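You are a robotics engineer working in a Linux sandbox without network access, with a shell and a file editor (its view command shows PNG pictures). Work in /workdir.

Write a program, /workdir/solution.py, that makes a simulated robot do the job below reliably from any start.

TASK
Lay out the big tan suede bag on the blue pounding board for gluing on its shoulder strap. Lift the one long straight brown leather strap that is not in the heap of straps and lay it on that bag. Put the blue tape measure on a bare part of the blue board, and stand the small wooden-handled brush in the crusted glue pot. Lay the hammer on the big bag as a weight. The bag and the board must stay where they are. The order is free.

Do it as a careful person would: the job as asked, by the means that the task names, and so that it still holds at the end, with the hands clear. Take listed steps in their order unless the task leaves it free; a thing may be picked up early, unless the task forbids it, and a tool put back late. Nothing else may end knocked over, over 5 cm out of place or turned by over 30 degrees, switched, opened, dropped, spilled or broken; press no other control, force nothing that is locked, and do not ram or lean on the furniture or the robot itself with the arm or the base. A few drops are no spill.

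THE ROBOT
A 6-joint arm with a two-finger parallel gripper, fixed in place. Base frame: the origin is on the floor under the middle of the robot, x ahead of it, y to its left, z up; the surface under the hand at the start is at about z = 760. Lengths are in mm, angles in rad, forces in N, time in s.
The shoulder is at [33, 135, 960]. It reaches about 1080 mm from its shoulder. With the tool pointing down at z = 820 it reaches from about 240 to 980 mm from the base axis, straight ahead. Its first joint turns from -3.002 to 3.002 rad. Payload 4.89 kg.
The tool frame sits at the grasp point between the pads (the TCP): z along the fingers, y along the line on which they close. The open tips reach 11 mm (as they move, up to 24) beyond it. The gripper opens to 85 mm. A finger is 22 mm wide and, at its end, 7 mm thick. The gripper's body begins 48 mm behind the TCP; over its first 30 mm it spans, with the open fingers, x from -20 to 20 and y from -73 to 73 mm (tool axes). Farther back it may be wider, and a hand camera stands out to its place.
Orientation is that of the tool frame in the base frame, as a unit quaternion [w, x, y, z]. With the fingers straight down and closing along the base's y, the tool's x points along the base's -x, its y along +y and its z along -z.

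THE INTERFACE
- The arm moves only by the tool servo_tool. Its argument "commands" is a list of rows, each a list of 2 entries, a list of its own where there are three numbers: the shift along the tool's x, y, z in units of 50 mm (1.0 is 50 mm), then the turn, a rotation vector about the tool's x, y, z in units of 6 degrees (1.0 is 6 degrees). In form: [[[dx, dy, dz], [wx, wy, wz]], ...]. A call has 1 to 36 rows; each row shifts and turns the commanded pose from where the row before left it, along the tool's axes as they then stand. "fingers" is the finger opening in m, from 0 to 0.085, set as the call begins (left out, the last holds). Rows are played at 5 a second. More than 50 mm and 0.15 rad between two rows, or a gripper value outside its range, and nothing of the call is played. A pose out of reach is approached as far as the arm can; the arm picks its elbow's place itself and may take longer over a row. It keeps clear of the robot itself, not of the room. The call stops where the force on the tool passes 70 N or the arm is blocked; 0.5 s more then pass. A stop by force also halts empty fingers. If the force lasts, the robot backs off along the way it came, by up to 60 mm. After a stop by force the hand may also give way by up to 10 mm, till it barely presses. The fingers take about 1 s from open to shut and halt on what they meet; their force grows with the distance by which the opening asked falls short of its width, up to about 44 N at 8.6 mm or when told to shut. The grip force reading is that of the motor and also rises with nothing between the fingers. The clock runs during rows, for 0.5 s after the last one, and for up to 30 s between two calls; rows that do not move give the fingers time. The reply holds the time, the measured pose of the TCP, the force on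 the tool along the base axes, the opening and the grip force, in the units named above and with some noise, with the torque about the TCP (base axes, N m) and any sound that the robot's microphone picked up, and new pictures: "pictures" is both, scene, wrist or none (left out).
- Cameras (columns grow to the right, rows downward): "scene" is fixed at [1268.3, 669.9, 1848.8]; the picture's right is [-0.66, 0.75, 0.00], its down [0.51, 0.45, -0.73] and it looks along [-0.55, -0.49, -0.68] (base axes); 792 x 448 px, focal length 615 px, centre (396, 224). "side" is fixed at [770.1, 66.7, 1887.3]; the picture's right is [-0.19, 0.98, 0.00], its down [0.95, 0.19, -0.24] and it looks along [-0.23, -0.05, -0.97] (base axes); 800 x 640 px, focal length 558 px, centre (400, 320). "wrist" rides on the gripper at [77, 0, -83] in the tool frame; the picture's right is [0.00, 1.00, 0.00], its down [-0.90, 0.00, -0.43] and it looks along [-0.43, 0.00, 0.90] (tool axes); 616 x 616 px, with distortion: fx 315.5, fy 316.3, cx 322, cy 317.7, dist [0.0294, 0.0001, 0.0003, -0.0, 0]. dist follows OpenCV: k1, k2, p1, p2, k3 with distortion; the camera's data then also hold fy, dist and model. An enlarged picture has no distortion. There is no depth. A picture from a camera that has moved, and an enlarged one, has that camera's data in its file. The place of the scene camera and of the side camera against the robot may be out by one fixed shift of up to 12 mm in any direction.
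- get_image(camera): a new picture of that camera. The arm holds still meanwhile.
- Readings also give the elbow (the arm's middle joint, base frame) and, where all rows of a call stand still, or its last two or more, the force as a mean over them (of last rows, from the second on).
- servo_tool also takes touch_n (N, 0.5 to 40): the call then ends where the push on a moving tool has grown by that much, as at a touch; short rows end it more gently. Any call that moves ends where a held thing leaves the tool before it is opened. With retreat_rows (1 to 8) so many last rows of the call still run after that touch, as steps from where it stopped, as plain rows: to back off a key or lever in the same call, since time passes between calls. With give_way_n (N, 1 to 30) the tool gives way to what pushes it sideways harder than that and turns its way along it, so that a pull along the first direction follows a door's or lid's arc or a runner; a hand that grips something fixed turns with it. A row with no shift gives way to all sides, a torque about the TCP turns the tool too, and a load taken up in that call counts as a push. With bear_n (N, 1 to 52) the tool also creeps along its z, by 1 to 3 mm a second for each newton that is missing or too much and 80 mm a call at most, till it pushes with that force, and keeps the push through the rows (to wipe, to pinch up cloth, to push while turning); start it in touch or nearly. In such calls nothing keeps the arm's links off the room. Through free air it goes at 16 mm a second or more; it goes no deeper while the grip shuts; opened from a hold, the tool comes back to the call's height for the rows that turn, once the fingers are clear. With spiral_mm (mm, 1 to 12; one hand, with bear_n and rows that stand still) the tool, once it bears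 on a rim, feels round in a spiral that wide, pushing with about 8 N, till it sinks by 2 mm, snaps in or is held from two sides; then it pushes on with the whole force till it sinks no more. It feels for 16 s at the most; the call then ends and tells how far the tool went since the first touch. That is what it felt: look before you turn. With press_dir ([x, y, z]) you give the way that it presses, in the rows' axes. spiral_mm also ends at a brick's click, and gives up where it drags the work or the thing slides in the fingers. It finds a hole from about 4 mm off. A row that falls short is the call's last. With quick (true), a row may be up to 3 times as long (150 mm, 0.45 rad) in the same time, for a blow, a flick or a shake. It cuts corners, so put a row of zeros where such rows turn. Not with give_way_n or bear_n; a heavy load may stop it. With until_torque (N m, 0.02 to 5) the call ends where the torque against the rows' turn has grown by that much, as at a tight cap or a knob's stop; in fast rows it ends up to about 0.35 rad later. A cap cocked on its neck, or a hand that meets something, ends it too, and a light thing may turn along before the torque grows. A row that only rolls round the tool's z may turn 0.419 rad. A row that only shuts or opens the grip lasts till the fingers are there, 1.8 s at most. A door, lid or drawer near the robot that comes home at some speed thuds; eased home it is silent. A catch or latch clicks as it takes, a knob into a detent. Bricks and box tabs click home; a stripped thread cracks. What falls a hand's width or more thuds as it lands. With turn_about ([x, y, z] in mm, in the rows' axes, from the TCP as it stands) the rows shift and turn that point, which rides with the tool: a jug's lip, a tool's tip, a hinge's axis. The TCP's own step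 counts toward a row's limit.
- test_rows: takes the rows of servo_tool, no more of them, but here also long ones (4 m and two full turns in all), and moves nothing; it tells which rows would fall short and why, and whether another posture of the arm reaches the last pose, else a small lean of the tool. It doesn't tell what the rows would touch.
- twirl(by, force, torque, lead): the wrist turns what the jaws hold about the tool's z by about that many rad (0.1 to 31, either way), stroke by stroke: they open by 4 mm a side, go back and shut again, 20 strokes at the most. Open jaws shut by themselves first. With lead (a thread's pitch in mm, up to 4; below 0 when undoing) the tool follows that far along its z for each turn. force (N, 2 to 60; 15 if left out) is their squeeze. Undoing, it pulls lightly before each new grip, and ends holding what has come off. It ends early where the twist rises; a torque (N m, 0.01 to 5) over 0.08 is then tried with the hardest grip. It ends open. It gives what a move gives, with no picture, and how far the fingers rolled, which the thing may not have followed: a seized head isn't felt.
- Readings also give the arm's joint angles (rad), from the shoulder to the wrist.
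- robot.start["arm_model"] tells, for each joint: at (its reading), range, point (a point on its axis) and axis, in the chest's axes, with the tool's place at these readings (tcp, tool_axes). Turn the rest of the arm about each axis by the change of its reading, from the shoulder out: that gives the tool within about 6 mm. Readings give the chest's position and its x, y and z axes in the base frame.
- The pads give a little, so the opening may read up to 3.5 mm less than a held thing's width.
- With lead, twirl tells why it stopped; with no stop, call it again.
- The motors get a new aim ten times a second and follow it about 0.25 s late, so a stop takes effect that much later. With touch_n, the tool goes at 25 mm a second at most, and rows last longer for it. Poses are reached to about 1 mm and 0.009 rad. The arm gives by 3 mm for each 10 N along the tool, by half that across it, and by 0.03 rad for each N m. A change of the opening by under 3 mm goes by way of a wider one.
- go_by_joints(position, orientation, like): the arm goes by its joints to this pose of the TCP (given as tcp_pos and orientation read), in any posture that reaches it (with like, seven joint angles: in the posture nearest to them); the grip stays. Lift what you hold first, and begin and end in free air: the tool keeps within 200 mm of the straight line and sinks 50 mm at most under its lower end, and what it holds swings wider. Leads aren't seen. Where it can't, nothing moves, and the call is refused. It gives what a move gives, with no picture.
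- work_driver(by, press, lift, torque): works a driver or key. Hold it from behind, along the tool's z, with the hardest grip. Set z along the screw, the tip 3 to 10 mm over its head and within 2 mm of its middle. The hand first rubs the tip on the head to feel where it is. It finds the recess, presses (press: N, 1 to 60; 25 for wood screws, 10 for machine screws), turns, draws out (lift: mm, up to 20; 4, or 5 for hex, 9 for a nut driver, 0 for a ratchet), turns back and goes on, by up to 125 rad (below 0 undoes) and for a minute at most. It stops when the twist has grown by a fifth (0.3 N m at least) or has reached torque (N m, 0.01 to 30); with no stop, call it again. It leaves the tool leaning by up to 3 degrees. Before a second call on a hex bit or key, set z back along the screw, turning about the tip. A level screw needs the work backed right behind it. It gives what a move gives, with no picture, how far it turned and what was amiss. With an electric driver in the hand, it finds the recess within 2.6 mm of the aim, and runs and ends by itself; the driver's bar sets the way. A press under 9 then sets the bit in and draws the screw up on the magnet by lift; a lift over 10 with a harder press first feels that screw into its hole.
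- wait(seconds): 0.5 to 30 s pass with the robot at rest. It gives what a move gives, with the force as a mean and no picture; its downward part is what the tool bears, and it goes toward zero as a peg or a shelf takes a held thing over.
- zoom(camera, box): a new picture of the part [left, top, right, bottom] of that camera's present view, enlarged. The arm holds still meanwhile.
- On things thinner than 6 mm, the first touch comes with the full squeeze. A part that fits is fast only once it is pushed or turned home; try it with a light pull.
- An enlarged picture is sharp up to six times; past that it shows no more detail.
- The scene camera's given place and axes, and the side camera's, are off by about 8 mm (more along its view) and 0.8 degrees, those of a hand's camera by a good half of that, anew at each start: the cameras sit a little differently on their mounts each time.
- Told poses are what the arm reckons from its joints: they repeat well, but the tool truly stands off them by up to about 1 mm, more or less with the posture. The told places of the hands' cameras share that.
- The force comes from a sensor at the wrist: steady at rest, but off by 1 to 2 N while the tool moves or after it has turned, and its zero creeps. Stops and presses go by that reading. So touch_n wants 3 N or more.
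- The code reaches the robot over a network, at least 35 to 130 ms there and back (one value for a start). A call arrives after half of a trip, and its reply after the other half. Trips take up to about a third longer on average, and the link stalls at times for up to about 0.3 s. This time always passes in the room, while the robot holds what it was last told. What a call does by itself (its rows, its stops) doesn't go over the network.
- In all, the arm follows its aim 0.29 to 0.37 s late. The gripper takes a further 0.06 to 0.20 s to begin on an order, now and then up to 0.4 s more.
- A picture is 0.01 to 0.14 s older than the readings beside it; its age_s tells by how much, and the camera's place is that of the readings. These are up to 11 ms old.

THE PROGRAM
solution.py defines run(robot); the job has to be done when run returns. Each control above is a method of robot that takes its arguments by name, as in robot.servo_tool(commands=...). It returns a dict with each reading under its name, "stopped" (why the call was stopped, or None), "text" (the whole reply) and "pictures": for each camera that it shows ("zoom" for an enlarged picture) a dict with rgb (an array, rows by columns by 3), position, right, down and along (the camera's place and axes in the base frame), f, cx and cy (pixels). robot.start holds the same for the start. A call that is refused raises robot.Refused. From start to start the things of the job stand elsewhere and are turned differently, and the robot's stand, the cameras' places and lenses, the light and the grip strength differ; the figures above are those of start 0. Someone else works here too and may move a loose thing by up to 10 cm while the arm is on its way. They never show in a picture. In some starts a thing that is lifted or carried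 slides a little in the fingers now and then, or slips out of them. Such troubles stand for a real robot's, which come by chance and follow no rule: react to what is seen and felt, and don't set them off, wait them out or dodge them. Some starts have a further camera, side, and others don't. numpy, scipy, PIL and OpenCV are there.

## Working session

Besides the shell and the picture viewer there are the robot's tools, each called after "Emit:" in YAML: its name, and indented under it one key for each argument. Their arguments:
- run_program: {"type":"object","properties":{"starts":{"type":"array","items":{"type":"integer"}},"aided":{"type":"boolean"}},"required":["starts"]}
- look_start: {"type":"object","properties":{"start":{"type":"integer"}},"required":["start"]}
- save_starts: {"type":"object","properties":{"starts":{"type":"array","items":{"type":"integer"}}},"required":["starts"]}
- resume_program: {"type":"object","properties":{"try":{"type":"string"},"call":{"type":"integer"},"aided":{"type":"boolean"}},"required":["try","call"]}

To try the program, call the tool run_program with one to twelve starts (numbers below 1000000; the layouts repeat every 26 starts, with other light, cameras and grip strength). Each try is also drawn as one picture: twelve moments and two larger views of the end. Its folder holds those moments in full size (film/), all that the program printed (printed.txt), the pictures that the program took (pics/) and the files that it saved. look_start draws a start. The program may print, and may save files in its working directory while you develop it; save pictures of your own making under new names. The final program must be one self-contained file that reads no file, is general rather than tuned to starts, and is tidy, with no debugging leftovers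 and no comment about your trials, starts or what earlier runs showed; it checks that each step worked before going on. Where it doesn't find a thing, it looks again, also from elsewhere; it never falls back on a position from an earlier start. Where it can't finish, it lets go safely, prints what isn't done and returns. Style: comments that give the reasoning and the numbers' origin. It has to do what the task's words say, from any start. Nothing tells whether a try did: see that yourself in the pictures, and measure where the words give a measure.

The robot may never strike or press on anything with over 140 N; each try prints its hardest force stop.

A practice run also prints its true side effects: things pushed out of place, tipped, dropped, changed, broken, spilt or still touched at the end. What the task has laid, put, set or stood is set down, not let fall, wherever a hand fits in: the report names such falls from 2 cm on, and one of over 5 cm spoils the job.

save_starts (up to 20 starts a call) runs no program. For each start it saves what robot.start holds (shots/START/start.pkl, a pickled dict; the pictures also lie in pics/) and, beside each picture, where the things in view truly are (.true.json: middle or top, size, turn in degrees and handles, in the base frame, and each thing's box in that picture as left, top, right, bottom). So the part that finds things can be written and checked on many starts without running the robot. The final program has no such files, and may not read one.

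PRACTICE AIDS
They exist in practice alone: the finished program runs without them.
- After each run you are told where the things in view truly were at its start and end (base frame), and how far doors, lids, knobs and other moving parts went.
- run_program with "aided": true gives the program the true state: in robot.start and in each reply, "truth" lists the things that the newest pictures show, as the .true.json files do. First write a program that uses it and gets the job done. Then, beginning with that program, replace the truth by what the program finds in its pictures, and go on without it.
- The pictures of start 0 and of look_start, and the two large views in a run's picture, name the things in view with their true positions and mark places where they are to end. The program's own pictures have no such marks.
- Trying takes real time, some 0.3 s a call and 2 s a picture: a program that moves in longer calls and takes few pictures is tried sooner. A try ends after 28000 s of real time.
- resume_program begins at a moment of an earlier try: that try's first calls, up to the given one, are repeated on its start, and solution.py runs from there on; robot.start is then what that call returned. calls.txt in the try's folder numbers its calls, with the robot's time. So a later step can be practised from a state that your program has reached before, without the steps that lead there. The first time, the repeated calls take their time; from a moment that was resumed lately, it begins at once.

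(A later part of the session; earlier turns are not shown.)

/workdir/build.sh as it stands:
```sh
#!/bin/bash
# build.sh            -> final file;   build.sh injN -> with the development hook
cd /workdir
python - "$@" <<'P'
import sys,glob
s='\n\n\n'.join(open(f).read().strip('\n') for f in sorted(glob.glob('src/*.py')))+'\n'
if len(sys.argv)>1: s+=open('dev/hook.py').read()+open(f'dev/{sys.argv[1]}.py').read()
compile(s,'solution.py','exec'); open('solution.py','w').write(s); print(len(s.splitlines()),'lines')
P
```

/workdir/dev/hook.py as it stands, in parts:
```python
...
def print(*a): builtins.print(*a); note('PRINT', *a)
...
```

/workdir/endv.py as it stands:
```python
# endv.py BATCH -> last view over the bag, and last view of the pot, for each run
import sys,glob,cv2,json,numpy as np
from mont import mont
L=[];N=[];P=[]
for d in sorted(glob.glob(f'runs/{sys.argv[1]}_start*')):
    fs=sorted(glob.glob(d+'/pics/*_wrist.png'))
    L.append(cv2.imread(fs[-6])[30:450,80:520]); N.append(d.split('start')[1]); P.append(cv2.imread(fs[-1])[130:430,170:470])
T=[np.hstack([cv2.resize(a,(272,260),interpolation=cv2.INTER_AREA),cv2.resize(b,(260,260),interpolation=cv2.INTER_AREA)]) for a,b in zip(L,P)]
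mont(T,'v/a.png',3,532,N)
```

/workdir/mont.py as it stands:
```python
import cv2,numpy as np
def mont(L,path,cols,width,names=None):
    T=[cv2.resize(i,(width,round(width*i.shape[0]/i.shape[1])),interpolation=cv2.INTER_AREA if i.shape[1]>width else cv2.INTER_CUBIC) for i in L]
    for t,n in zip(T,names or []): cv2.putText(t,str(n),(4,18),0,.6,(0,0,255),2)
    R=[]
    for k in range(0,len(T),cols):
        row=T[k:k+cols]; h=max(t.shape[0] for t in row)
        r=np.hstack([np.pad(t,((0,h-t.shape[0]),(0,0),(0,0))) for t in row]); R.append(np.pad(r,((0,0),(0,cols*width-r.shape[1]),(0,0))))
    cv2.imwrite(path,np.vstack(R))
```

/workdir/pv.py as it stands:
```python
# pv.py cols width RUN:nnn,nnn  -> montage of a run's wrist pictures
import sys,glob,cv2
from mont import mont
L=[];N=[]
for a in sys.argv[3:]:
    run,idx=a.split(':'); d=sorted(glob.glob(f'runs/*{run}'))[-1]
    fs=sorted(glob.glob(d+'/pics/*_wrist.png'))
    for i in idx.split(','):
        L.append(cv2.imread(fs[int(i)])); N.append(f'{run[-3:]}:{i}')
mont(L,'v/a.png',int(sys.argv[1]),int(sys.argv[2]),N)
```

```bash
cd /workdir && ./build.sh && diff fallback_042.py solution.py; awk 'length>108' solution.py | wc -l
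```

```text
1019 lines
449c449,451
<     return np.append(ahead(bearing(point)) * np.clip(distance(point), 200, farthest), z)
---
>     # Raised, from 55 degrees to the left on, the upper arm meets the robot's body inside 390 mm.
>     nearest = np.interp(bearing(point), (rad(50), rad(56)), (200, 420)) if z >= TRAVEL else 200
>     return np.append(ahead(bearing(point)) * np.clip(distance(point), nearest, farthest), z)
553c555
< TRIES = 7
---
> TRIES = 9  # to a step; each slip costs one, and so does the look that confirms the step
570c572
<         self.surveys = 0
---
>         self.surveys = self.pinches = 0
916,918c918,921
<         # short part still lies down flat ahead of the hand. The end nearer the bag saves turning
<         # it round, but the fingers must not pinch the bag with it.
<         short = 165
---
>         # short part still lies down flat ahead of the hand. A bad pinch leaves a crease some
>         # 50 mm long that would fold the same way again, so the next one is made beside it.
>         short = (165, 120)[self.pinches % 2]
>         # The end nearer the bag saves turning it round, but the fingers must not pinch the bag.
932c935
<         self.grasp(closer, 5, tips=0.3)  # it folds along its length between the finger tips
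---
>         self.pinch(closer)
936a940,954
>     def pinch(self, grip):
>         """Shuts on the strap, which folds along its length between the finger tips, and tries
>         the hold with a short lift."""
>         arm = self.arm
>         self.pinches += 1
>         self.grasp(grip, 5, tips=0.3)
>         pinched_at = arm.place[2]
>         arm.to_height(pinched_at + 40, step=10)
>         # The fold reads 3 mm or more, a single layer 1.6. That is a hold on one edge only, from
>         # which the strap would hang askew and come down beside its line.
>         if arm.opening < 2.4:
>             arm.feel_down(pinched_at)
>             arm.let_go(42)
>             raise Mishap('it was only caught by its edge')
> 
953c971,973
<         arm.move(within_reach(arm.place[:2] - 150 * ahead(arm.yaw), top), step=30)
---
>         start = np.append(arm.place, arm.yaw)
>         for back, z in ((50, TRAVEL), (150, top)):
>             arm.move(within_reach(shifted(start, -back), z), step=30)
0
```

Emit:
run_program:
  starts: [879029,30157,503018,74308,873111,320223,351841,890434,688081,337604,590848,573793]

```text
start 879029: the program ran to its end; ended at 359 s after 210 calls; force stops 0; side effects: none; picture: runs/058_start879029/film.png
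truly, at the start (base frame, mm): long shoulder strap middle [400.0, -51.0, 761.0], its own corners [[379.0, 269.0, 761.0], [395.0, -371.0, 761.0], [421.0, -370.0, 761.0], [405.0, 269.0, 761.0]], 100% lying open; suede shoulder bag middle [754.0, 312.0, 788.0]; tape measure middle [468.0, 30.0, 793.0], turned -58.0 degrees; pounding board top [825.0, 235.0, 770.0], turned -87.0 degrees; glue brush middle [308.0, -203.0, 763.0], turned -72.0 degrees; crusted glue pot middle [485.0, -427.0, 801.0], turned -136.0 degrees; cobbler's hammer middle [685.0, -308.0, 774.0], turned -90.0 degrees
truly, at the end (base frame, mm): long shoulder strap middle [806.0, 310.0, 791.0], its own corners [[1055.0, 507.0, 781.0], [549.0, 126.0, 830.0], [565.0, 106.0, 825.0], [1070.0, 486.0, 777.0]], 100% lying open; suede shoulder bag middle [754.0, 312.0, 786.0]; tape measure middle [654.0, 24.0, 803.0], turned -1.0 degrees; pounding board top [825.0, 235.0, 770.0], turned -87.0 degrees; glue brush middle [509.0, -391.0, 868.0], turned -125.0 degrees; crusted glue pot middle [490.0, -418.0, 801.0], turned -137.0 degrees; cobbler's hammer middle [845.0, 148.0, 793.0], turned -55.0 degrees
All done.

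start 30157: the program ran to its end; ended at 341 s after 210 calls; force stops 0; side effects: none; picture: runs/058_start30157/film.png
truly, at the start (base frame, mm): long shoulder strap middle [400.0, -51.0, 761.0], its own corners [[379.0, 269.0, 761.0], [395.0, -371.0, 761.0], [421.0, -370.0, 761.0], [405.0, 269.0, 761.0]], 100% lying open; suede shoulder bag middle [754.0, 312.0, 788.0]; tape measure middle [341.0, -48.0, 793.0], turned -170.0 degrees; pounding board top [825.0, 235.0, 770.0], turned -87.0 degrees; glue brush middle [481.0, -191.0, 763.0], turned 96.0 degrees; crusted glue pot middle [448.0, -460.0, 801.0], turned -134.0 degrees; cobbler's hammer middle [685.0, -308.0, 774.0], turned -90.0 degrees; blue pounding board middle [825.0, 235.0, 765.0], turned -87.0 degrees
truly, at the end (base frame, mm): long shoulder strap middle [804.0, 308.0, 791.0], its own corners [[1053.0, 506.0, 782.0], [548.0, 123.0, 829.0], [563.0, 103.0, 823.0], [1068.0, 485.0, 778.0]], 100% lying open; suede shoulder bag middle [754.0, 313.0, 786.0]; tape measure middle [674.0, 28.0, 803.0], turned 180.0 degrees; pounding board top [825.0, 235.0, 770.0], turned -87.0 degrees; glue brush middle [475.0, -426.0, 868.0], turned -130.0 degrees; crusted glue pot middle [454.0, -451.0, 801.0], turned -135.0 degrees; cobbler's hammer middle [844.0, 146.0, 793.0], turned -55.0 degrees
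All done.

start 503018: the program ran to its end; ended at 364 s after 212 calls; force stops 0; side effects: none; picture: runs/058_start503018/film.png
truly, at the start (base frame, mm): long shoulder strap middle [401.0, -251.0, 764.0], its own corners [[378.0, 68.0, 761.0], [401.0, -571.0, 761.0], [427.0, -570.0, 761.0], [404.0, 69.0, 761.0]], 100% lying open; suede shoulder bag middle [754.0, 112.0, 788.0]; tape measure middle [323.0, -32.0, 793.0], turned 49.0 degrees; pounding board top [825.0, 35.0, 770.0], turned -87.0 degrees; glue brush middle [361.0, -291.0, 764.0], turned 170.0 degrees; crusted glue pot middle [498.0, -485.0, 801.0], turned 95.0 degrees; cobbler's hammer middle [685.0, -508.0, 774.0], turned -90.0 degrees
truly, at the end (base frame, mm): long shoulder strap middle [802.0, 117.0, 790.0], its own corners [[1037.0, 332.0, 780.0], [557.0, -82.0, 827.0], [574.0, -102.0, 821.0], [1054.0, 312.0, 779.0]], 100% lying open; suede shoulder bag middle [749.0, 116.0, 786.0]; tape measure middle [656.0, -175.0, 803.0], turned 0.0 degrees; pounding board top [825.0, 35.0, 770.0], turned -87.0 degrees; glue brush middle [527.0, -455.0, 868.0], turned -132.0 degrees; crusted glue pot middle [505.0, -479.0, 801.0], turned 95.0 degrees; cobbler's hammer middle [847.0, -43.0, 793.0], turned -54.0 degrees
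All done.

start 74308: the program ran to its end; ended at 367 s after 213 calls; force stops 0; side effects: none; picture: runs/058_start74308/film.png
truly, at the start (base frame, mm): long shoulder strap middle [350.0, -51.0, 761.0], its own corners [[329.0, 269.0, 761.0], [345.0, -371.0, 761.0], [371.0, -370.0, 761.0], [355.0, 269.0, 761.0]], 100% lying open; suede shoulder bag middle [704.0, 312.0, 788.0]; tape measure middle [432.0, -27.0, 793.0], turned 73.0 degrees; pounding board top [775.0, 235.0, 770.0], turned -87.0 degrees; glue brush middle [331.0, -115.0, 766.0], turned -173.0 degrees; crusted glue pot middle [460.0, -289.0, 801.0], turned -104.0 degrees; cobbler's hammer middle [635.0, -308.0, 774.0], turned -90.0 degrees; front D-ring middle [769.0, 353.0, 786.0], turned 74.0 degrees; blue pounding board middle [775.0, 235.0, 765.0], turned -87.0 degrees
truly, at the end (base frame, mm): long shoulder strap middle [751.0, 314.0, 791.0], its own corners [[987.0, 527.0, 780.0], [503.0, 119.0, 828.0], [520.0, 99.0, 822.0], [1004.0, 507.0, 779.0]], 100% lying open; suede shoulder bag middle [699.0, 315.0, 786.0]; tape measure middle [611.0, 25.0, 803.0], turned 0.0 degrees; pounding board top [775.0, 235.0, 770.0], turned -87.0 degrees; glue brush middle [478.0, -255.0, 868.0], turned -115.0 degrees; crusted glue pot middle [463.0, -285.0, 801.0], turned -104.0 degrees; cobbler's hammer middle [796.0, 156.0, 793.0], turned -55.0 degrees; leather offcut middle [779.0, -281.0, 761.0], its own corners [[818.0, -245.0, 761.0], [729.0, -298.0, 761.0], [740.0, -317.0, 761.0], [829.0, -263.0, 761.0]], 100% lying open
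All done.

start 873111: the program ran to its end; ended at 448 s after 265 calls; force stops 0; side effects: none; picture: runs/058_start873111/film.png
truly, at the start (base frame, mm): long shoulder strap middle [400.0, 149.0, 762.0], its own corners [[379.0, 469.0, 761.0], [394.0, -170.0, 761.0], [420.0, -170.0, 761.0], [405.0, 469.0, 761.0]], 100% lying open; suede shoulder bag middle [754.0, 512.0, 788.0]; tape measure middle [285.0, 314.0, 793.0], turned -104.0 degrees; pounding board top [825.0, 435.0, 770.0], turned -87.0 degrees; glue brush middle [338.0, 10.0, 763.0], turned 143.0 degrees; crusted glue pot middle [510.0, -269.0, 801.0], turned -8.0 degrees; cobbler's hammer middle [685.0, -108.0, 774.0], turned -90.0 degrees; small suede bag with D-rings middle [914.0, -293.0, 803.0]; small flat olive suede bag middle [872.0, -305.0, 776.0]; small flat tan suede bag middle [842.0, -339.0, 766.0]; leather offcut middle [829.0, -81.0, 761.0], its own corners [[868.0, -45.0, 761.0], [779.0, -98.0, 761.0], [790.0, -117.0, 761.0], [879.0, -64.0, 761.0]], 100% lying open; green rubber mat middle [885.0, -201.0, 761.0], its own corners [[1043.0, -155.0, 761.0], [732.0, -141.0, 761.0], [728.0, -246.0, 761.0], [1038.0, -260.0, 761.0]], 100% lying open
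truly, at the end (base frame, mm): long shoulder strap middle [740.0, 472.0, 794.0], its own corners [[993.0, 662.0, 788.0], [481.0, 319.0, 781.0], [494.0, 298.0, 774.0], [1007.0, 641.0, 783.0]], 100% lying open; suede shoulder bag middle [754.0, 512.0, 786.0]; tape measure middle [662.0, 223.0, 803.0], turned 179.0 degrees; pounding board top [825.0, 435.0, 770.0], turned -87.0 degrees; glue brush middle [527.0, -231.0, 867.0], turned -110.0 degrees; crusted glue pot middle [514.0, -263.0, 801.0], turned -7.0 degrees; cobbler's hammer middle [852.0, 339.0, 793.0], turned -57.0 degrees
strap: the fingers shut to 0 mm, not to about 5 mm
All done.

start 320223: the program ran to its end; ended at 364 s after 212 calls; force stops 0; side effects: none; picture: runs/058_start320223/film.png
truly, at the start (base frame, mm): long shoulder strap middle [390.0, 176.0, 763.0], its own corners [[149.0, 386.0, 761.0], [611.0, -55.0, 761.0], [629.0, -37.0, 761.0], [167.0, 405.0, 761.0]], 100% lying open; suede shoulder bag middle [383.0, 683.0, 788.0]; tape measure middle [240.0, 206.0, 793.0], turned -178.0 degrees; pounding board top [488.0, 678.0, 770.0], turned -42.0 degrees; glue brush middle [492.0, 167.0, 767.0], turned -160.0 degrees; crusted glue pot middle [685.0, -122.0, 801.0], turned -24.0 degrees; cobbler's hammer middle [773.0, 196.0, 774.0], turned -45.0 degrees
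truly, at the end (base frame, mm): long shoulder strap middle [420.0, 716.0, 790.0], its own corners [[441.0, 1033.0, 781.0], [382.0, 402.0, 825.0], [407.0, 400.0, 820.0], [466.0, 1030.0, 778.0]], 100% lying open; suede shoulder bag middle [378.0, 682.0, 786.0]; tape measure middle [522.0, 411.0, 803.0], turned -136.0 degrees; pounding board top [488.0, 678.0, 770.0], turned -42.0 degrees; glue brush middle [687.0, -94.0, 868.0], turned 46.0 degrees; crusted glue pot middle [685.0, -113.0, 801.0], turned -25.0 degrees; cobbler's hammer middle [560.0, 634.0, 793.0], turned -9.0 degrees
All done.

start 351841: the program ran to its end; ended at 339 s after 210 calls; force stops 0; side effects: none; picture: runs/058_start351841/film.png
truly, at the start (base frame, mm): long shoulder strap middle [350.0, -1.0, 761.0], its own corners [[329.0, 319.0, 761.0], [345.0, -321.0, 761.0], [371.0, -320.0, 761.0], [355.0, 319.0, 761.0]], 100% lying open; suede shoulder bag middle [704.0, 362.0, 788.0]; tape measure middle [432.0, 5.0, 793.0], turned 47.0 degrees; pounding board top [775.0, 285.0, 770.0], turned -87.0 degrees; glue brush middle [280.0, -154.0, 763.0], turned -66.0 degrees; crusted glue pot middle [452.0, -365.0, 801.0], turned -175.0 degrees; cobbler's hammer middle [635.0, -258.0, 774.0], turned -90.0 degrees
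truly, at the end (base frame, mm): long shoulder strap middle [752.0, 369.0, 793.0], its own corners [[1004.0, 562.0, 780.0], [489.0, 197.0, 839.0], [503.0, 176.0, 832.0], [1019.0, 541.0, 778.0]], 100% lying open; suede shoulder bag middle [704.0, 362.0, 786.0]; tape measure middle [609.0, 77.0, 803.0], turned 0.0 degrees; pounding board top [775.0, 285.0, 770.0], turned -87.0 degrees; glue brush middle [478.0, -325.0, 868.0], turned -123.0 degrees; crusted glue pot middle [461.0, -351.0, 801.0], turned -174.0 degrees; cobbler's hammer middle [798.0, 199.0, 793.0], turned -56.0 degrees
All done.

start 890434: the program ran to its end; ended at 376 s after 233 calls; force stops 0; side effects: none; picture: runs/058_start890434/film.png
truly, at the start (base frame, mm): long shoulder strap middle [351.0, -101.0, 762.0], its own corners [[329.0, 218.0, 761.0], [348.0, -421.0, 761.0], [374.0, -420.0, 761.0], [355.0, 219.0, 761.0]], 100% lying open; suede shoulder bag middle [704.0, 262.0, 788.0]; tape measure middle [473.0, -32.0, 793.0], turned -59.0 degrees; pounding board top [775.0, 185.0, 770.0], turned -87.0 degrees; glue brush middle [416.0, -197.0, 763.0], turned -130.0 degrees; crusted glue pot middle [457.0, -379.0, 801.0], turned -80.0 degrees; cobbler's hammer middle [635.0, -358.0, 774.0], turned -90.0 degrees; leather offcut middle [779.0, -331.0, 761.0], its own corners [[818.0, -295.0, 761.0], [729.0, -348.0, 761.0], [740.0, -367.0, 761.0], [829.0, -313.0, 761.0]], 100% lying open
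truly, at the end (base frame, mm): long shoulder strap middle [749.0, 268.0, 792.0], its own corners [[997.0, 468.0, 781.0], [494.0, 83.0, 835.0], [509.0, 63.0, 828.0], [1012.0, 447.0, 777.0]], 100% lying open; suede shoulder bag middle [699.0, 265.0, 786.0]; tape measure middle [609.0, -28.0, 803.0], turned 0.0 degrees; pounding board top [775.0, 185.0, 770.0], turned -87.0 degrees; glue brush middle [482.0, -344.0, 868.0], turned -123.0 degrees; crusted glue pot middle [463.0, -373.0, 801.0], turned -79.0 degrees; cobbler's hammer middle [806.0, 91.0, 793.0], turned -55.0 degrees
tape: it slipped out of the fingers
All done.

start 688081: the program ran to its end; ended at 341 s after 210 calls; force stops 0; side effects: none; picture: runs/058_start688081/film.png
truly, at the start (base frame, mm): long shoulder strap middle [400.0, -1.0, 761.0], its own corners [[379.0, 319.0, 761.0], [395.0, -321.0, 761.0], [421.0, -320.0, 761.0], [405.0, 319.0, 761.0]], 100% lying open; suede shoulder bag middle [754.0, 362.0, 788.0]; tape measure middle [500.0, 80.0, 793.0], turned -90.0 degrees; pounding board top [825.0, 285.0, 770.0], turned -87.0 degrees; glue brush middle [510.0, -63.0, 763.0], turned -90.0 degrees; crusted glue pot middle [550.0, -250.0, 801.0], turned -90.0 degrees; cobbler's hammer middle [685.0, -258.0, 774.0], turned -90.0 degrees
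truly, at the end (base frame, mm): long shoulder strap middle [804.0, 367.0, 792.0], its own corners [[1053.0, 564.0, 780.0], [545.0, 188.0, 835.0], [559.0, 167.0, 829.0], [1068.0, 543.0, 779.0]], 100% lying open; suede shoulder bag middle [754.0, 362.0, 786.0]; tape measure middle [660.0, 77.0, 803.0], turned 179.0 degrees; pounding board top [825.0, 285.0, 770.0], turned -87.0 degrees; glue brush middle [564.0, -208.0, 868.0], turned -107.0 degrees; crusted glue pot middle [554.0, -240.0, 801.0], turned -90.0 degrees; cobbler's hammer middle [847.0, 200.0, 793.0], turned -56.0 degrees; leather offcut middle [829.0, -231.0, 761.0], its own corners [[868.0, -195.0, 761.0], [779.0, -248.0, 761.0], [790.0, -267.0, 761.0], [879.0, -214.0, 761.0]], 100% lying open; small suede bag with D-rings middle [913.0, -443.0, 803.0]
All done.

start 337604: the program ran to its end; ended at 344 s after 210 calls; force stops 0; side effects: none; picture: runs/058_start337604/film.png
truly, at the start (base frame, mm): long shoulder strap middle [401.0, -48.0, 761.0], its own corners [[377.0, 271.0, 761.0], [399.0, -368.0, 761.0], [425.0, -367.0, 761.0], [403.0, 272.0, 761.0]], 100% lying open; suede shoulder bag middle [754.0, 312.0, 788.0]; tape measure middle [384.0, -114.0, 795.0], turned 167.0 degrees; pounding board top [825.0, 235.0, 770.0], turned -87.0 degrees; glue brush middle [470.0, -146.0, 763.0], turned 78.0 degrees; crusted glue pot middle [509.0, -430.0, 801.0], turned 62.0 degrees; cobbler's hammer middle [685.0, -308.0, 774.0], turned -90.0 degrees
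truly, at the end (base frame, mm): long shoulder strap middle [806.0, 304.0, 790.0], its own corners [[1058.0, 498.0, 781.0], [549.0, 120.0, 827.0], [565.0, 100.0, 822.0], [1072.0, 477.0, 775.0]], 100% lying open; suede shoulder bag middle [754.0, 312.0, 786.0]; tape measure middle [661.0, 20.0, 803.0], turned -180.0 degrees; pounding board top [825.0, 235.0, 770.0], turned -87.0 degrees; glue brush middle [534.0, -398.0, 868.0], turned -126.0 degrees; crusted glue pot middle [514.0, -425.0, 801.0], turned 64.0 degrees; cobbler's hammer middle [845.0, 146.0, 793.0], turned -55.0 degrees
All done.

start 590848: the program ran to its end; ended at 451 s after 263 calls; force stops 0; side effects: none; picture: runs/058_start590848/film.png
truly, at the start (base frame, mm): long shoulder strap middle [401.0, -2.0, 763.0], its own corners [[380.0, 316.0, 761.0], [398.0, -321.0, 761.0], [424.0, -320.0, 761.0], [406.0, 317.0, 761.0]], 100% lying open; suede shoulder bag middle [754.0, 362.0, 788.0]; tape measure middle [349.0, 48.0, 793.0], turned 83.0 degrees; pounding board top [825.0, 285.0, 770.0], turned -87.0 degrees; glue brush middle [441.0, -107.0, 765.0], turned 113.0 degrees; crusted glue pot middle [430.0, -445.0, 801.0], turned 148.0 degrees; cobbler's hammer middle [685.0, -258.0, 774.0], turned -90.0 degrees
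truly, at the end (base frame, mm): long shoulder strap middle [799.0, 363.0, 791.0], its own corners [[1035.0, 576.0, 781.0], [551.0, 167.0, 827.0], [567.0, 147.0, 822.0], [1052.0, 555.0, 780.0]], 100% lying open; suede shoulder bag middle [748.0, 365.0, 786.0]; tape measure middle [655.0, 76.0, 803.0], turned 0.0 degrees; pounding board top [825.0, 285.0, 770.0], turned -87.0 degrees; glue brush middle [463.0, -395.0, 868.0], turned -127.0 degrees; crusted glue pot middle [443.0, -422.0, 801.0], turned 149.0 degrees; cobbler's hammer middle [843.0, 205.0, 793.0], turned -54.0 degrees
hammer: it slipped out of the fingers
All done.

start 573793: the program ran to its end; ended at 356 s after 212 calls; force stops 0; side effects: none; picture: runs/058_start573793/film.png
truly, at the start (base frame, mm): long shoulder strap middle [351.0, -51.0, 761.0], its own corners [[329.0, 269.0, 761.0], [346.0, -371.0, 761.0], [372.0, -370.0, 761.0], [355.0, 269.0, 761.0]], 100% lying open; suede shoulder bag middle [704.0, 312.0, 788.0]; tape measure middle [395.0, 43.0, 793.0], turned 95.0 degrees; pounding board top [775.0, 235.0, 770.0], turned -87.0 degrees; glue brush middle [420.0, -116.0, 764.0], turned -173.0 degrees; crusted glue pot middle [475.0, -259.0, 801.0], turned 173.0 degrees; cobbler's hammer middle [635.0, -308.0, 774.0], turned -90.0 degrees; front D-ring middle [769.0, 353.0, 786.0], turned 74.0 degrees
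truly, at the end (base frame, mm): long shoulder strap middle [757.0, 307.0, 790.0], its own corners [[1002.0, 511.0, 781.0], [508.0, 112.0, 823.0], [525.0, 93.0, 818.0], [1017.0, 490.0, 779.0]], 100% lying open; suede shoulder bag middle [704.0, 312.0, 786.0]; tape measure middle [607.0, 27.0, 803.0], turned 0.0 degrees; pounding board top [775.0, 235.0, 770.0], turned -87.0 degrees; glue brush middle [491.0, -220.0, 868.0], turned -112.0 degrees; crusted glue pot middle [478.0, -252.0, 801.0], turned 174.0 degrees; cobbler's hammer middle [793.0, 150.0, 793.0], turned -56.0 degrees; leather offcut middle [779.0, -281.0, 761.0], its own corners [[818.0, -245.0, 761.0], [729.0, -298.0, 761.0], [740.0, -317.0, 761.0], [829.0, -264.0, 761.0]], 100% lying open
All done.
```

```bash
cd /workdir && cp solution.py fallback_058.py && python endv.py 058; awk 'NR>=60 && NR<=190{d=$2-p; p=$2; printf "%s:%.1f%s ", $1,d,($4=="get_image"?"P":"")}' runs/058_start590848/calls.txt | sed -E 's/[0-9]+:[0-9.]+ [0-9]+:1\.[0-3] ([0-9]+):0\.[0-2]P/[\1]/g'
```

```text
60:90.9 61:1.7 62:0.9 63:1.0 64:2.0 65:1.9 66:3.5 67:1.1 68:6.0 69:1.8 70:1.9 [73] [76] 77:2.7 [80] 81:1.0 82:5.8 83:1.1 84:0.9 85:1.9 86:2.0 87:3.3 88:1.2 89:6.0 90:1.8 91:1.9 [94] [97] [100] 101:5.8 [104] 105:1.1 106:5.4 107:2.0 108:1.0 109:0.9 110:2.0 111:0.9 112:4.7 113:2.3 [116] 117:3.5 118:0.9 119:1.1 120:4.6 121:0.9 122:2.4 123:0.9 124:1.7 125:1.6 126:3.3 [129] [132] [135] 136:1.9 137:5.7 138:1.9 139:1.6 140:1.5 [143] 144:2.3 145:0.9 146:1.1 147:4.8 148:0.9 149:2.5 150:1.0 151:1.7 152:1.5 153:2.2 [156] [159] [162] [165] [168] [171] 172:2.0 173:1.1 174:0.3P [177] [180] [183] [186] [189] 190:2.8 
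```

View /workdir/v/a.png

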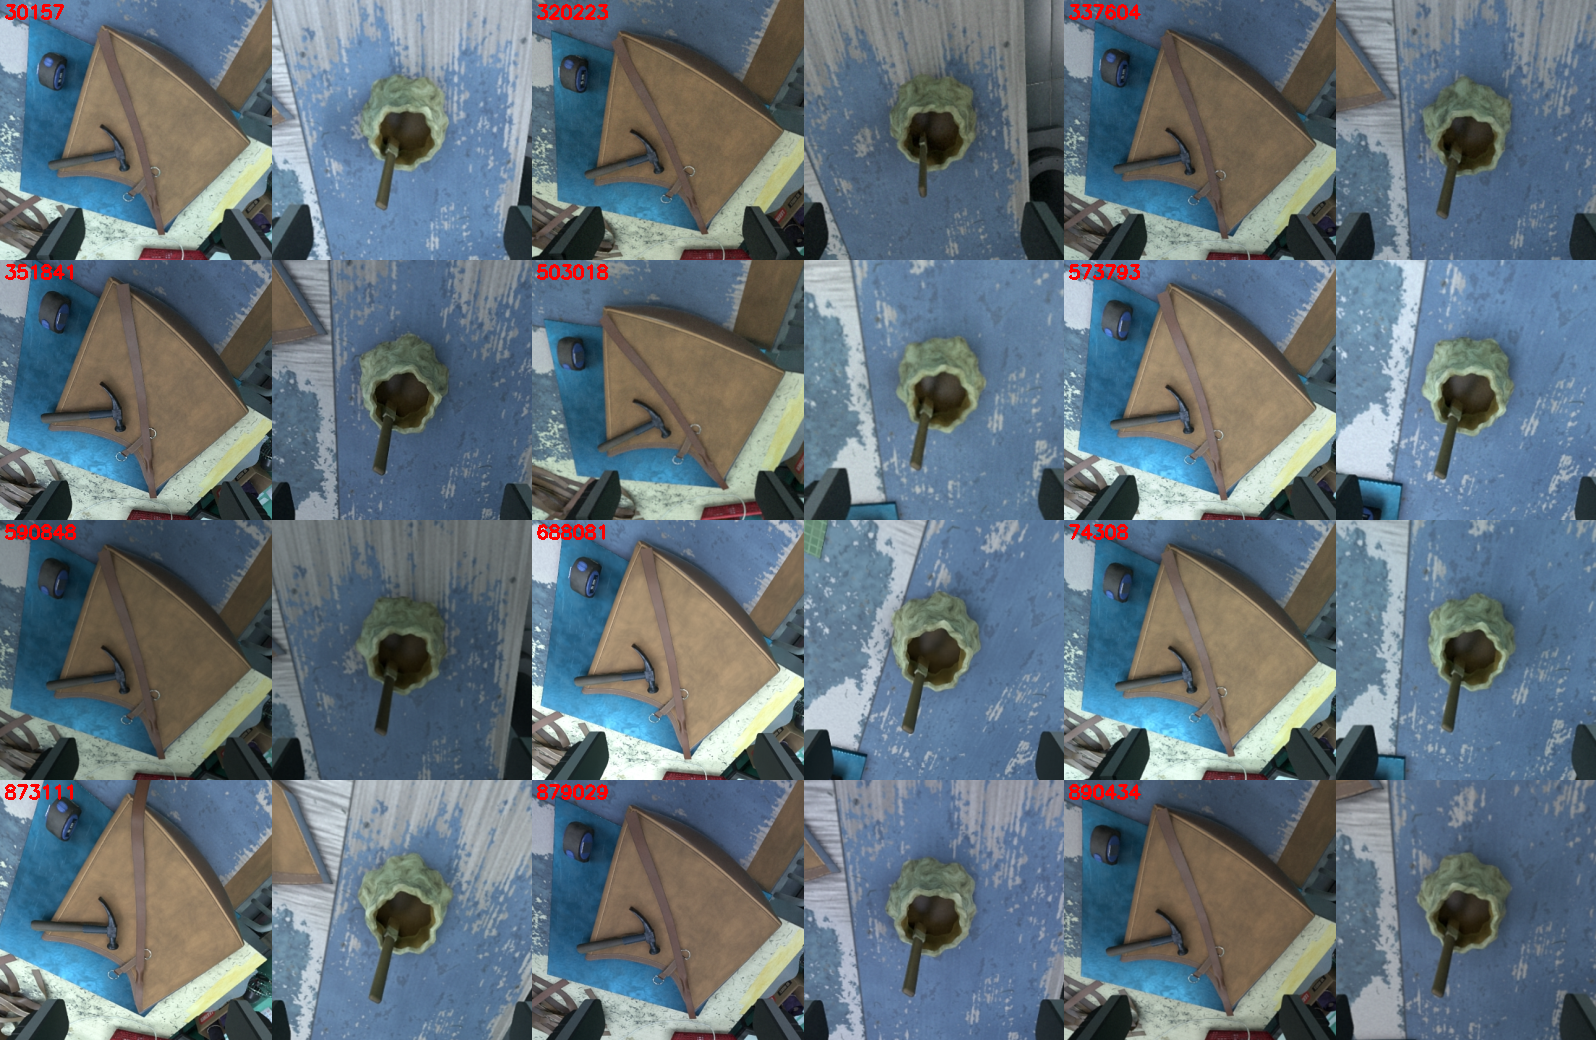

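```bash
cd /workdir && python - <<'E'
n=[int(l.split()[0]) for l in open('runs/058_start590848/calls.txt') if 'get_image' in l]
print([(i+1,c) for i,c in enumerate(n) if 100<c<166])
E
python pv.py 6 270 058_start590848:20,21,22,23,24,25,26,27,28,29,30,31
```

```text
[(22, 104), (23, 116), (24, 129), (25, 132), (26, 135), (27, 143), (28, 156), (29, 159), (30, 162), (31, 165)]
```

View /workdir/v/a.png

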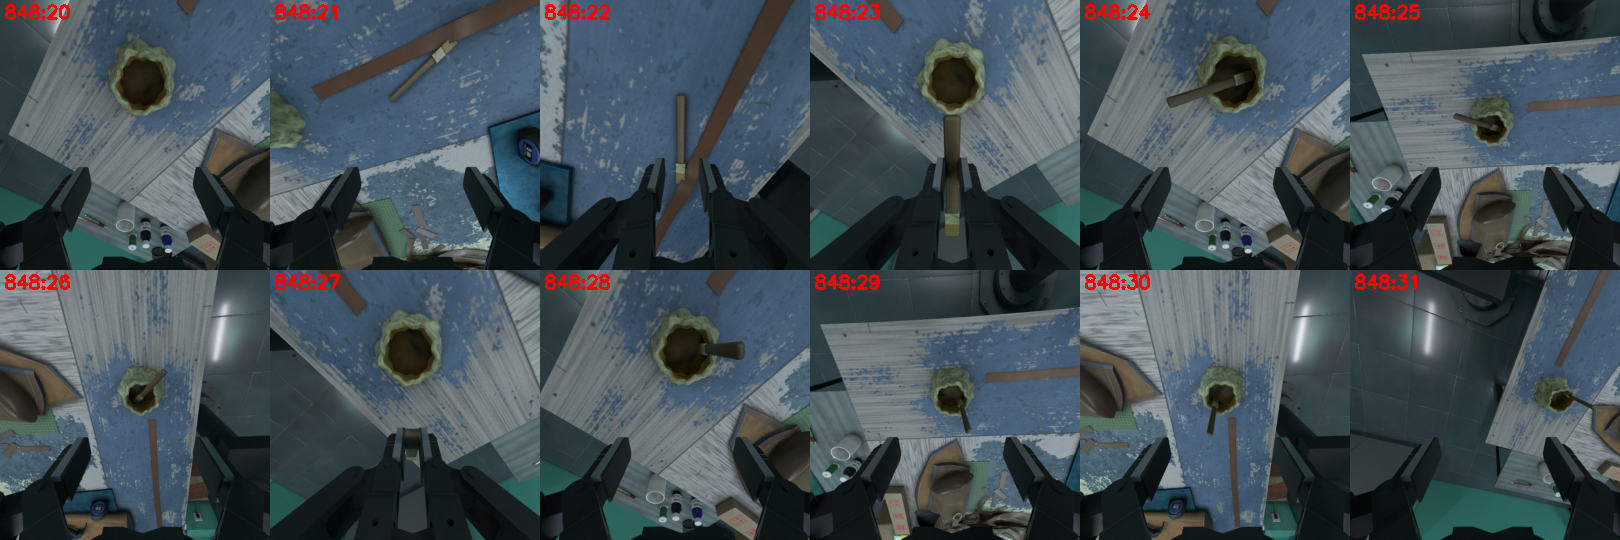

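Emit:
run_program:
  starts: [702001,702028,702055,702082,702110,702138,702166,702193,702221,702248,702275,702302]

```text
start 702001: the program ran to its end; ended at 387 s after 231 calls; force stops 0; side effects: none; picture: runs/059_start702001/film.png
truly, at the start (base frame, mm): long shoulder strap middle [400.0, -51.0, 761.0], its own corners [[379.0, 269.0, 761.0], [395.0, -371.0, 761.0], [421.0, -370.0, 761.0], [405.0, 269.0, 761.0]], 100% lying open; suede shoulder bag middle [754.0, 312.0, 788.0]; tape measure middle [294.0, 113.0, 793.0], turned 58.0 degrees; pounding board top [825.0, 235.0, 770.0], turned -87.0 degrees; glue brush middle [527.0, -167.0, 763.0], turned 124.0 degrees; crusted glue pot middle [476.0, -441.0, 801.0], turned 34.0 degrees; cobbler's hammer middle [685.0, -308.0, 774.0], turned -90.0 degrees
truly, at the end (base frame, mm): long shoulder strap middle [797.0, 317.0, 792.0], its own corners [[1042.0, 521.0, 781.0], [545.0, 129.0, 833.0], [560.0, 109.0, 827.0], [1058.0, 500.0, 778.0]], 100% lying open; suede shoulder bag middle [749.0, 315.0, 786.0]; tape measure middle [657.0, 24.0, 803.0], turned -1.0 degrees; pounding board top [825.0, 235.0, 770.0], turned -87.0 degrees; glue brush middle [503.0, -407.0, 868.0], turned -126.0 degrees; crusted glue pot middle [482.0, -434.0, 801.0], turned 35.0 degrees; cobbler's hammer middle [854.0, 142.0, 793.0], turned -55.0 degrees
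tape: it slipped out of the fingers
All done.

start 702028: the program ran to its end; ended at 341 s after 210 calls; force stops 0; side effects: none; picture: runs/059_start702028/film.png
truly, at the start (base frame, mm): long shoulder strap middle [400.0, -51.0, 761.0], its own corners [[379.0, 269.0, 761.0], [395.0, -371.0, 761.0], [421.0, -370.0, 761.0], [405.0, 269.0, 761.0]], 100% lying open; suede shoulder bag middle [754.0, 312.0, 788.0]; tape measure middle [500.0, 30.0, 793.0], turned -90.0 degrees; pounding board top [825.0, 235.0, 770.0], turned -87.0 degrees; glue brush middle [510.0, -113.0, 763.0], turned -90.0 degrees; crusted glue pot middle [550.0, -300.0, 801.0], turned -90.0 degrees; cobbler's hammer middle [685.0, -308.0, 774.0], turned -90.0 degrees; leather offcut middle [829.0, -281.0, 761.0], its own corners [[868.0, -245.0, 761.0], [779.0, -298.0, 761.0], [790.0, -317.0, 761.0], [879.0, -264.0, 761.0]], 100% lying open
truly, at the end (base frame, mm): long shoulder strap middle [799.0, 319.0, 793.0], its own corners [[1053.0, 510.0, 781.0], [538.0, 144.0, 838.0], [552.0, 123.0, 831.0], [1068.0, 489.0, 779.0]], 100% lying open; suede shoulder bag middle [754.0, 312.0, 786.0]; tape measure middle [654.0, 27.0, 803.0], turned 178.0 degrees; pounding board top [825.0, 235.0, 770.0], turned -87.0 degrees; glue brush middle [564.0, -261.0, 868.0], turned -111.0 degrees; crusted glue pot middle [552.0, -293.0, 801.0], turned -92.0 degrees; cobbler's hammer middle [847.0, 148.0, 793.0], turned -57.0 degrees; leather offcut middle [829.0, -281.0, 761.0], its own corners [[868.0, -245.0, 761.0], [779.0, -298.0, 761.0], [790.0, -317.0, 761.0], [879.0, -264.0, 761.0]], 100% lying open
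All done.

start 702055: the program ran to its end; ended at 350 s after 210 calls; force stops 0; side effects: none; picture: runs/059_start702055/film.png
truly, at the start (base frame, mm): long shoulder strap middle [400.0, -51.0, 761.0], its own corners [[379.0, 269.0, 761.0], [395.0, -371.0, 761.0], [421.0, -370.0, 761.0], [405.0, 269.0, 761.0]], 100% lying open; suede shoulder bag middle [754.0, 312.0, 788.0]; tape measure middle [516.0, -143.0, 793.0], turned 91.0 degrees; pounding board top [825.0, 235.0, 770.0], turned -87.0 degrees; glue brush middle [310.0, -195.0, 763.0], turned -100.0 degrees; crusted glue pot middle [405.0, -466.0, 801.0], turned 100.0 degrees; cobbler's hammer middle [685.0, -308.0, 774.0], turned -90.0 degrees
truly, at the end (base frame, mm): long shoulder strap middle [804.0, 310.0, 791.0], its own corners [[1058.0, 501.0, 781.0], [544.0, 132.0, 833.0], [559.0, 111.0, 827.0], [1072.0, 480.0, 776.0]], 100% lying open; suede shoulder bag middle [754.0, 313.0, 786.0]; tape measure middle [659.0, 26.0, 803.0], turned 180.0 degrees; pounding board top [825.0, 235.0, 770.0], turned -87.0 degrees; glue brush middle [434.0, -435.0, 868.0], turned -134.0 degrees; crusted glue pot middle [411.0, -459.0, 801.0], turned 100.0 degrees; cobbler's hammer middle [847.0, 145.0, 793.0], turned -57.0 degrees
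All done.

start 702082: the program ran to its end; ended at 356 s after 210 calls; force stops 0; side effects: none; picture: runs/059_start702082/film.png
truly, at the start (base frame, mm): long shoulder strap middle [400.0, -151.0, 761.0], its own corners [[379.0, 169.0, 761.0], [395.0, -471.0, 761.0], [421.0, -470.0, 761.0], [405.0, 169.0, 761.0]], 100% lying open; suede shoulder bag middle [754.0, 212.0, 788.0]; tape measure middle [520.0, -255.0, 793.0], turned -141.0 degrees; pounding board top [825.0, 135.0, 770.0], turned -87.0 degrees; glue brush middle [354.0, -182.0, 763.0], turned 90.0 degrees; crusted glue pot middle [488.0, -628.0, 801.0], turned -78.0 degrees; cobbler's hammer middle [685.0, -408.0, 774.0], turned -90.0 degrees
truly, at the end (base frame, mm): long shoulder strap middle [797.0, 217.0, 793.0], its own corners [[1050.0, 410.0, 781.0], [537.0, 41.0, 837.0], [551.0, 20.0, 830.0], [1065.0, 389.0, 778.0]], 100% lying open; suede shoulder bag middle [753.0, 212.0, 786.0]; tape measure middle [659.0, -76.0, 803.0], turned 180.0 degrees; pounding board top [825.0, 135.0, 770.0], turned -87.0 degrees; glue brush middle [523.0, -607.0, 868.0], turned -151.0 degrees; crusted glue pot middle [494.0, -623.0, 801.0], turned -79.0 degrees; cobbler's hammer middle [842.0, 48.0, 793.0], turned -56.0 degrees
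All done.

start 702110: the program ran to its end; ended at 429 s after 246 calls; force stops 0; side effects: none; picture: runs/059_start702110/film.png
truly, at the start (base frame, mm): long shoulder strap middle [400.0, -1.0, 762.0], its own corners [[379.0, 319.0, 761.0], [394.0, -320.0, 761.0], [420.0, -320.0, 761.0], [405.0, 319.0, 761.0]], 100% lying open; suede shoulder bag middle [754.0, 362.0, 788.0]; tape measure middle [310.0, 228.0, 793.0], turned -154.0 degrees; pounding board top [825.0, 285.0, 770.0], turned -87.0 degrees; glue brush middle [363.0, -133.0, 763.0], turned 138.0 degrees; crusted glue pot middle [460.0, -464.0, 801.0], turned -124.0 degrees; cobbler's hammer middle [685.0, -258.0, 774.0], turned -90.0 degrees
truly, at the end (base frame, mm): long shoulder strap middle [816.0, 375.0, 790.0], its own corners [[1058.0, 580.0, 774.0], [566.0, 183.0, 831.0], [582.0, 163.0, 826.0], [1073.0, 560.0, 771.0]], 100% lying open; suede shoulder bag middle [749.0, 365.0, 786.0]; tape measure middle [661.0, 74.0, 803.0], turned 178.0 degrees; pounding board top [825.0, 285.0, 770.0], turned -87.0 degrees; glue brush middle [487.0, -435.0, 868.0], turned -132.0 degrees; crusted glue pot middle [463.0, -461.0, 801.0], turned -124.0 degrees; cobbler's hammer middle [852.0, 197.0, 793.0], turned -54.0 degrees
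All done.

start 702138: the program ran to its end; ended at 338 s after 210 calls; force stops 0; side effects: none; picture: runs/059_start702138/film.png
truly, at the start (base frame, mm): long shoulder strap middle [350.0, 49.0, 761.0], its own corners [[329.0, 369.0, 761.0], [345.0, -271.0, 761.0], [371.0, -270.0, 761.0], [355.0, 369.0, 761.0]], 100% lying open; suede shoulder bag middle [704.0, 412.0, 788.0]; tape measure middle [460.0, 27.0, 793.0], turned 112.0 degrees; pounding board top [775.0, 335.0, 770.0], turned -87.0 degrees; glue brush middle [466.0, -76.0, 763.0], turned 27.0 degrees; crusted glue pot middle [500.0, -200.0, 801.0], turned -90.0 degrees; cobbler's hammer middle [635.0, -208.0, 774.0], turned -90.0 degrees
truly, at the end (base frame, mm): long shoulder strap middle [753.0, 412.0, 792.0], its own corners [[1004.0, 608.0, 781.0], [496.0, 230.0, 833.0], [511.0, 210.0, 827.0], [1019.0, 587.0, 778.0]], 100% lying open; suede shoulder bag middle [704.0, 412.0, 786.0]; tape measure middle [611.0, 122.0, 803.0], turned 180.0 degrees; pounding board top [775.0, 335.0, 770.0], turned -87.0 degrees; glue brush middle [510.0, -161.0, 868.0], turned -104.0 degrees; crusted glue pot middle [502.0, -194.0, 801.0], turned -91.0 degrees; cobbler's hammer middle [796.0, 248.0, 793.0], turned -55.0 degrees; leather offcut middle [779.0, -181.0, 761.0], its own corners [[818.0, -145.0, 761.0], [729.0, -198.0, 761.0], [740.0, -217.0, 761.0], [829.0, -164.0, 761.0]], 100% lying open; small suede bag with D-rings middle [863.0, -393.0, 803.0]
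All done.

start 702166: the program ran to its end; ended at 343 s after 210 calls; force stops 0; side effects: none; picture: runs/059_start702166/film.png
truly, at the start (base frame, mm): long shoulder strap middle [400.0, 48.0, 761.0], its own corners [[379.0, 367.0, 761.0], [396.0, -273.0, 761.0], [422.0, -272.0, 761.0], [405.0, 368.0, 761.0]], 100% lying open; suede shoulder bag middle [754.0, 412.0, 788.0]; tape measure middle [448.0, 84.0, 793.0], turned -102.0 degrees; pounding board top [825.0, 335.0, 770.0], turned -87.0 degrees; glue brush middle [533.0, -15.0, 763.0], turned 163.0 degrees; crusted glue pot middle [478.0, -309.0, 801.0], turned 51.0 degrees; cobbler's hammer middle [685.0, -208.0, 774.0], turned -90.0 degrees; leather offcut middle [829.0, -181.0, 761.0], its own corners [[868.0, -145.0, 761.0], [779.0, -198.0, 761.0], [790.0, -217.0, 761.0], [879.0, -164.0, 761.0]], 100% lying open
truly, at the end (base frame, mm): long shoulder strap middle [805.0, 411.0, 791.0], its own corners [[1059.0, 601.0, 780.0], [545.0, 233.0, 834.0], [559.0, 212.0, 827.0], [1073.0, 579.0, 775.0]], 100% lying open; suede shoulder bag middle [754.0, 412.0, 786.0]; tape measure middle [662.0, 123.0, 803.0], turned 179.0 degrees; pounding board top [825.0, 335.0, 770.0], turned -87.0 degrees; glue brush middle [497.0, -271.0, 868.0], turned -116.0 degrees; crusted glue pot middle [482.0, -302.0, 801.0], turned 51.0 degrees; cobbler's hammer middle [844.0, 248.0, 793.0], turned -56.0 degrees
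All done.

start 702193: the program ran to its end; ended at 411 s after 237 calls; force stops 0; side effects: none; picture: runs/059_start702193/film.png
truly, at the start (base frame, mm): long shoulder strap middle [400.0, -51.0, 761.0], its own corners [[379.0, 269.0, 761.0], [395.0, -371.0, 761.0], [421.0, -370.0, 761.0], [405.0, 269.0, 761.0]], 100% lying open; suede shoulder bag middle [754.0, 312.0, 788.0]; tape measure middle [311.0, -69.0, 793.0], turned -23.0 degrees; pounding board top [825.0, 235.0, 770.0], turned -87.0 degrees; glue brush middle [503.0, -164.0, 763.0], turned 93.0 degrees; crusted glue pot middle [500.0, -507.0, 801.0], turned -177.0 degrees; cobbler's hammer middle [685.0, -308.0, 774.0], turned -90.0 degrees
truly, at the end (base frame, mm): long shoulder strap middle [805.0, 310.0, 791.0], its own corners [[1054.0, 508.0, 781.0], [548.0, 127.0, 831.0], [563.0, 107.0, 825.0], [1069.0, 487.0, 778.0]], 100% lying open; suede shoulder bag middle [754.0, 313.0, 786.0]; tape measure middle [656.0, 23.0, 803.0], turned -1.0 degrees; pounding board top [825.0, 235.0, 770.0], turned -87.0 degrees; glue brush middle [539.0, -471.0, 868.0], turned -132.0 degrees; crusted glue pot middle [518.0, -492.0, 801.0], turned -173.0 degrees; cobbler's hammer middle [845.0, 147.0, 793.0], turned -55.0 degrees
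All done.

start 702221: the program ran to its end; ended at 347 s after 212 calls; force stops 0; side effects: none; picture: runs/059_start702221/film.png
truly, at the start (base frame, mm): long shoulder strap middle [401.0, -51.0, 762.0], its own corners [[379.0, 268.0, 761.0], [398.0, -371.0, 761.0], [424.0, -370.0, 761.0], [405.0, 269.0, 761.0]], 100% lying open; suede shoulder bag middle [754.0, 312.0, 788.0]; tape measure middle [342.0, -70.0, 793.0], turned -179.0 degrees; pounding board top [825.0, 235.0, 770.0], turned -87.0 degrees; glue brush middle [478.0, -153.0, 763.0], turned 42.0 degrees; crusted glue pot middle [489.0, -473.0, 801.0], turned 160.0 degrees; cobbler's hammer middle [685.0, -308.0, 774.0], turned -90.0 degrees
truly, at the end (base frame, mm): long shoulder strap middle [796.0, 317.0, 792.0], its own corners [[1036.0, 525.0, 781.0], [543.0, 128.0, 833.0], [559.0, 108.0, 827.0], [1052.0, 505.0, 780.0]], 100% lying open; suede shoulder bag middle [749.0, 316.0, 786.0]; tape measure middle [661.0, 22.0, 803.0], turned 179.0 degrees; pounding board top [825.0, 235.0, 770.0], turned -87.0 degrees; glue brush middle [516.0, -438.0, 868.0], turned -131.0 degrees; crusted glue pot middle [494.0, -464.0, 801.0], turned 160.0 degrees; cobbler's hammer middle [845.0, 153.0, 793.0], turned -54.0 degrees
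All done.

start 702248: the program ran to its end; ended at 353 s after 212 calls; force stops 0; side effects: none; picture: runs/059_start702248/film.png
truly, at the start (base frame, mm): long shoulder strap middle [248.0, 318.0, 761.0], its own corners [[7.0, 529.0, 761.0], [470.0, 87.0, 761.0], [488.0, 106.0, 761.0], [25.0, 548.0, 761.0]], 100% lying open; suede shoulder bag middle [241.0, 825.0, 788.0]; tape measure middle [111.0, 539.0, 793.0], turned -90.0 degrees; pounding board top [346.0, 820.0, 770.0], turned -42.0 degrees; glue brush middle [519.0, 189.0, 763.0], turned 42.0 degrees; crusted glue pot middle [656.0, 72.0, 801.0], turned 141.0 degrees; cobbler's hammer middle [631.0, 338.0, 774.0], turned -45.0 degrees
truly, at the end (base frame, mm): long shoulder strap middle [282.0, 847.0, 791.0], its own corners [[327.0, 1162.0, 783.0], [227.0, 536.0, 826.0], [252.0, 533.0, 820.0], [351.0, 1157.0, 777.0]], 100% lying open; suede shoulder bag middle [241.0, 825.0, 786.0]; tape measure middle [381.0, 554.0, 803.0], turned -136.0 degrees; pounding board top [346.0, 820.0, 770.0], turned -42.0 degrees; glue brush middle [644.0, 118.0, 868.0], turned 112.0 degrees; crusted glue pot middle [652.0, 89.0, 801.0], turned 144.0 degrees; cobbler's hammer middle [418.0, 770.0, 794.0], turned -11.0 degrees
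All done.

start 702275: the program ran to its end; ended at 359 s after 210 calls; force stops 0; side effects: none; picture: runs/059_start702275/film.png
truly, at the start (base frame, mm): long shoulder strap middle [400.0, -51.0, 761.0], its own corners [[379.0, 269.0, 761.0], [395.0, -371.0, 761.0], [421.0, -370.0, 761.0], [405.0, 269.0, 761.0]], 100% lying open; suede shoulder bag middle [754.0, 312.0, 788.0]; tape measure middle [459.0, 233.0, 793.0], turned -160.0 degrees; pounding board top [825.0, 235.0, 770.0], turned -87.0 degrees; glue brush middle [302.0, -139.0, 763.0], turned 117.0 degrees; crusted glue pot middle [550.0, -300.0, 801.0], turned -90.0 degrees; cobbler's hammer middle [685.0, -308.0, 774.0], turned -90.0 degrees
truly, at the end (base frame, mm): long shoulder strap middle [801.0, 317.0, 791.0], its own corners [[1048.0, 518.0, 780.0], [547.0, 131.0, 834.0], [562.0, 111.0, 827.0], [1063.0, 497.0, 776.0]], 100% lying open; suede shoulder bag middle [749.0, 315.0, 786.0]; tape measure middle [658.0, 23.0, 803.0], turned 179.0 degrees; pounding board top [825.0, 235.0, 770.0], turned -87.0 degrees; glue brush middle [566.0, -260.0, 868.0], turned -111.0 degrees; crusted glue pot middle [554.0, -291.0, 801.0], turned -90.0 degrees; cobbler's hammer middle [847.0, 153.0, 793.0], turned -55.0 degrees; leather offcut middle [829.0, -281.0, 761.0], its own corners [[868.0, -245.0, 761.0], [779.0, -298.0, 761.0], [790.0, -317.0, 761.0], [879.0, -263.0, 761.0]], 100% lying open; small suede bag with D-rings middle [914.0, -493.0, 803.0]
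All done.

start 702302: the program ran to its end; ended at 355 s after 210 calls; force stops 0; side effects: none; picture: runs/059_start702302/film.png
truly, at the start (base frame, mm): long shoulder strap middle [350.0, -101.0, 761.0], its own corners [[329.0, 219.0, 761.0], [345.0, -421.0, 761.0], [371.0, -420.0, 761.0], [355.0, 219.0, 761.0]], 100% lying open; suede shoulder bag middle [704.0, 262.0, 788.0]; tape measure middle [450.0, -20.0, 793.0], turned -90.0 degrees; pounding board top [775.0, 185.0, 770.0], turned -87.0 degrees; glue brush middle [460.0, -163.0, 763.0], turned -90.0 degrees; crusted glue pot middle [500.0, -350.0, 801.0], turned -90.0 degrees; cobbler's hammer middle [635.0, -358.0, 774.0], turned -90.0 degrees
truly, at the end (base frame, mm): long shoulder strap middle [753.0, 262.0, 792.0], its own corners [[1008.0, 452.0, 781.0], [493.0, 83.0, 834.0], [508.0, 63.0, 827.0], [1022.0, 431.0, 777.0]], 100% lying open; suede shoulder bag middle [704.0, 262.0, 786.0]; tape measure middle [609.0, -26.0, 803.0], turned -2.0 degrees; pounding board top [775.0, 185.0, 770.0], turned -87.0 degrees; glue brush middle [519.0, -311.0, 868.0], turned -118.0 degrees; crusted glue pot middle [504.0, -339.0, 801.0], turned -91.0 degrees; cobbler's hammer middle [794.0, 98.0, 793.0], turned -55.0 degrees; leather offcut middle [779.0, -331.0, 761.0], its own corners [[818.0, -295.0, 761.0], [729.0, -348.0, 761.0], [740.0, -367.0, 761.0], [829.0, -314.0, 761.0]], 100% lying open
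All done.
```

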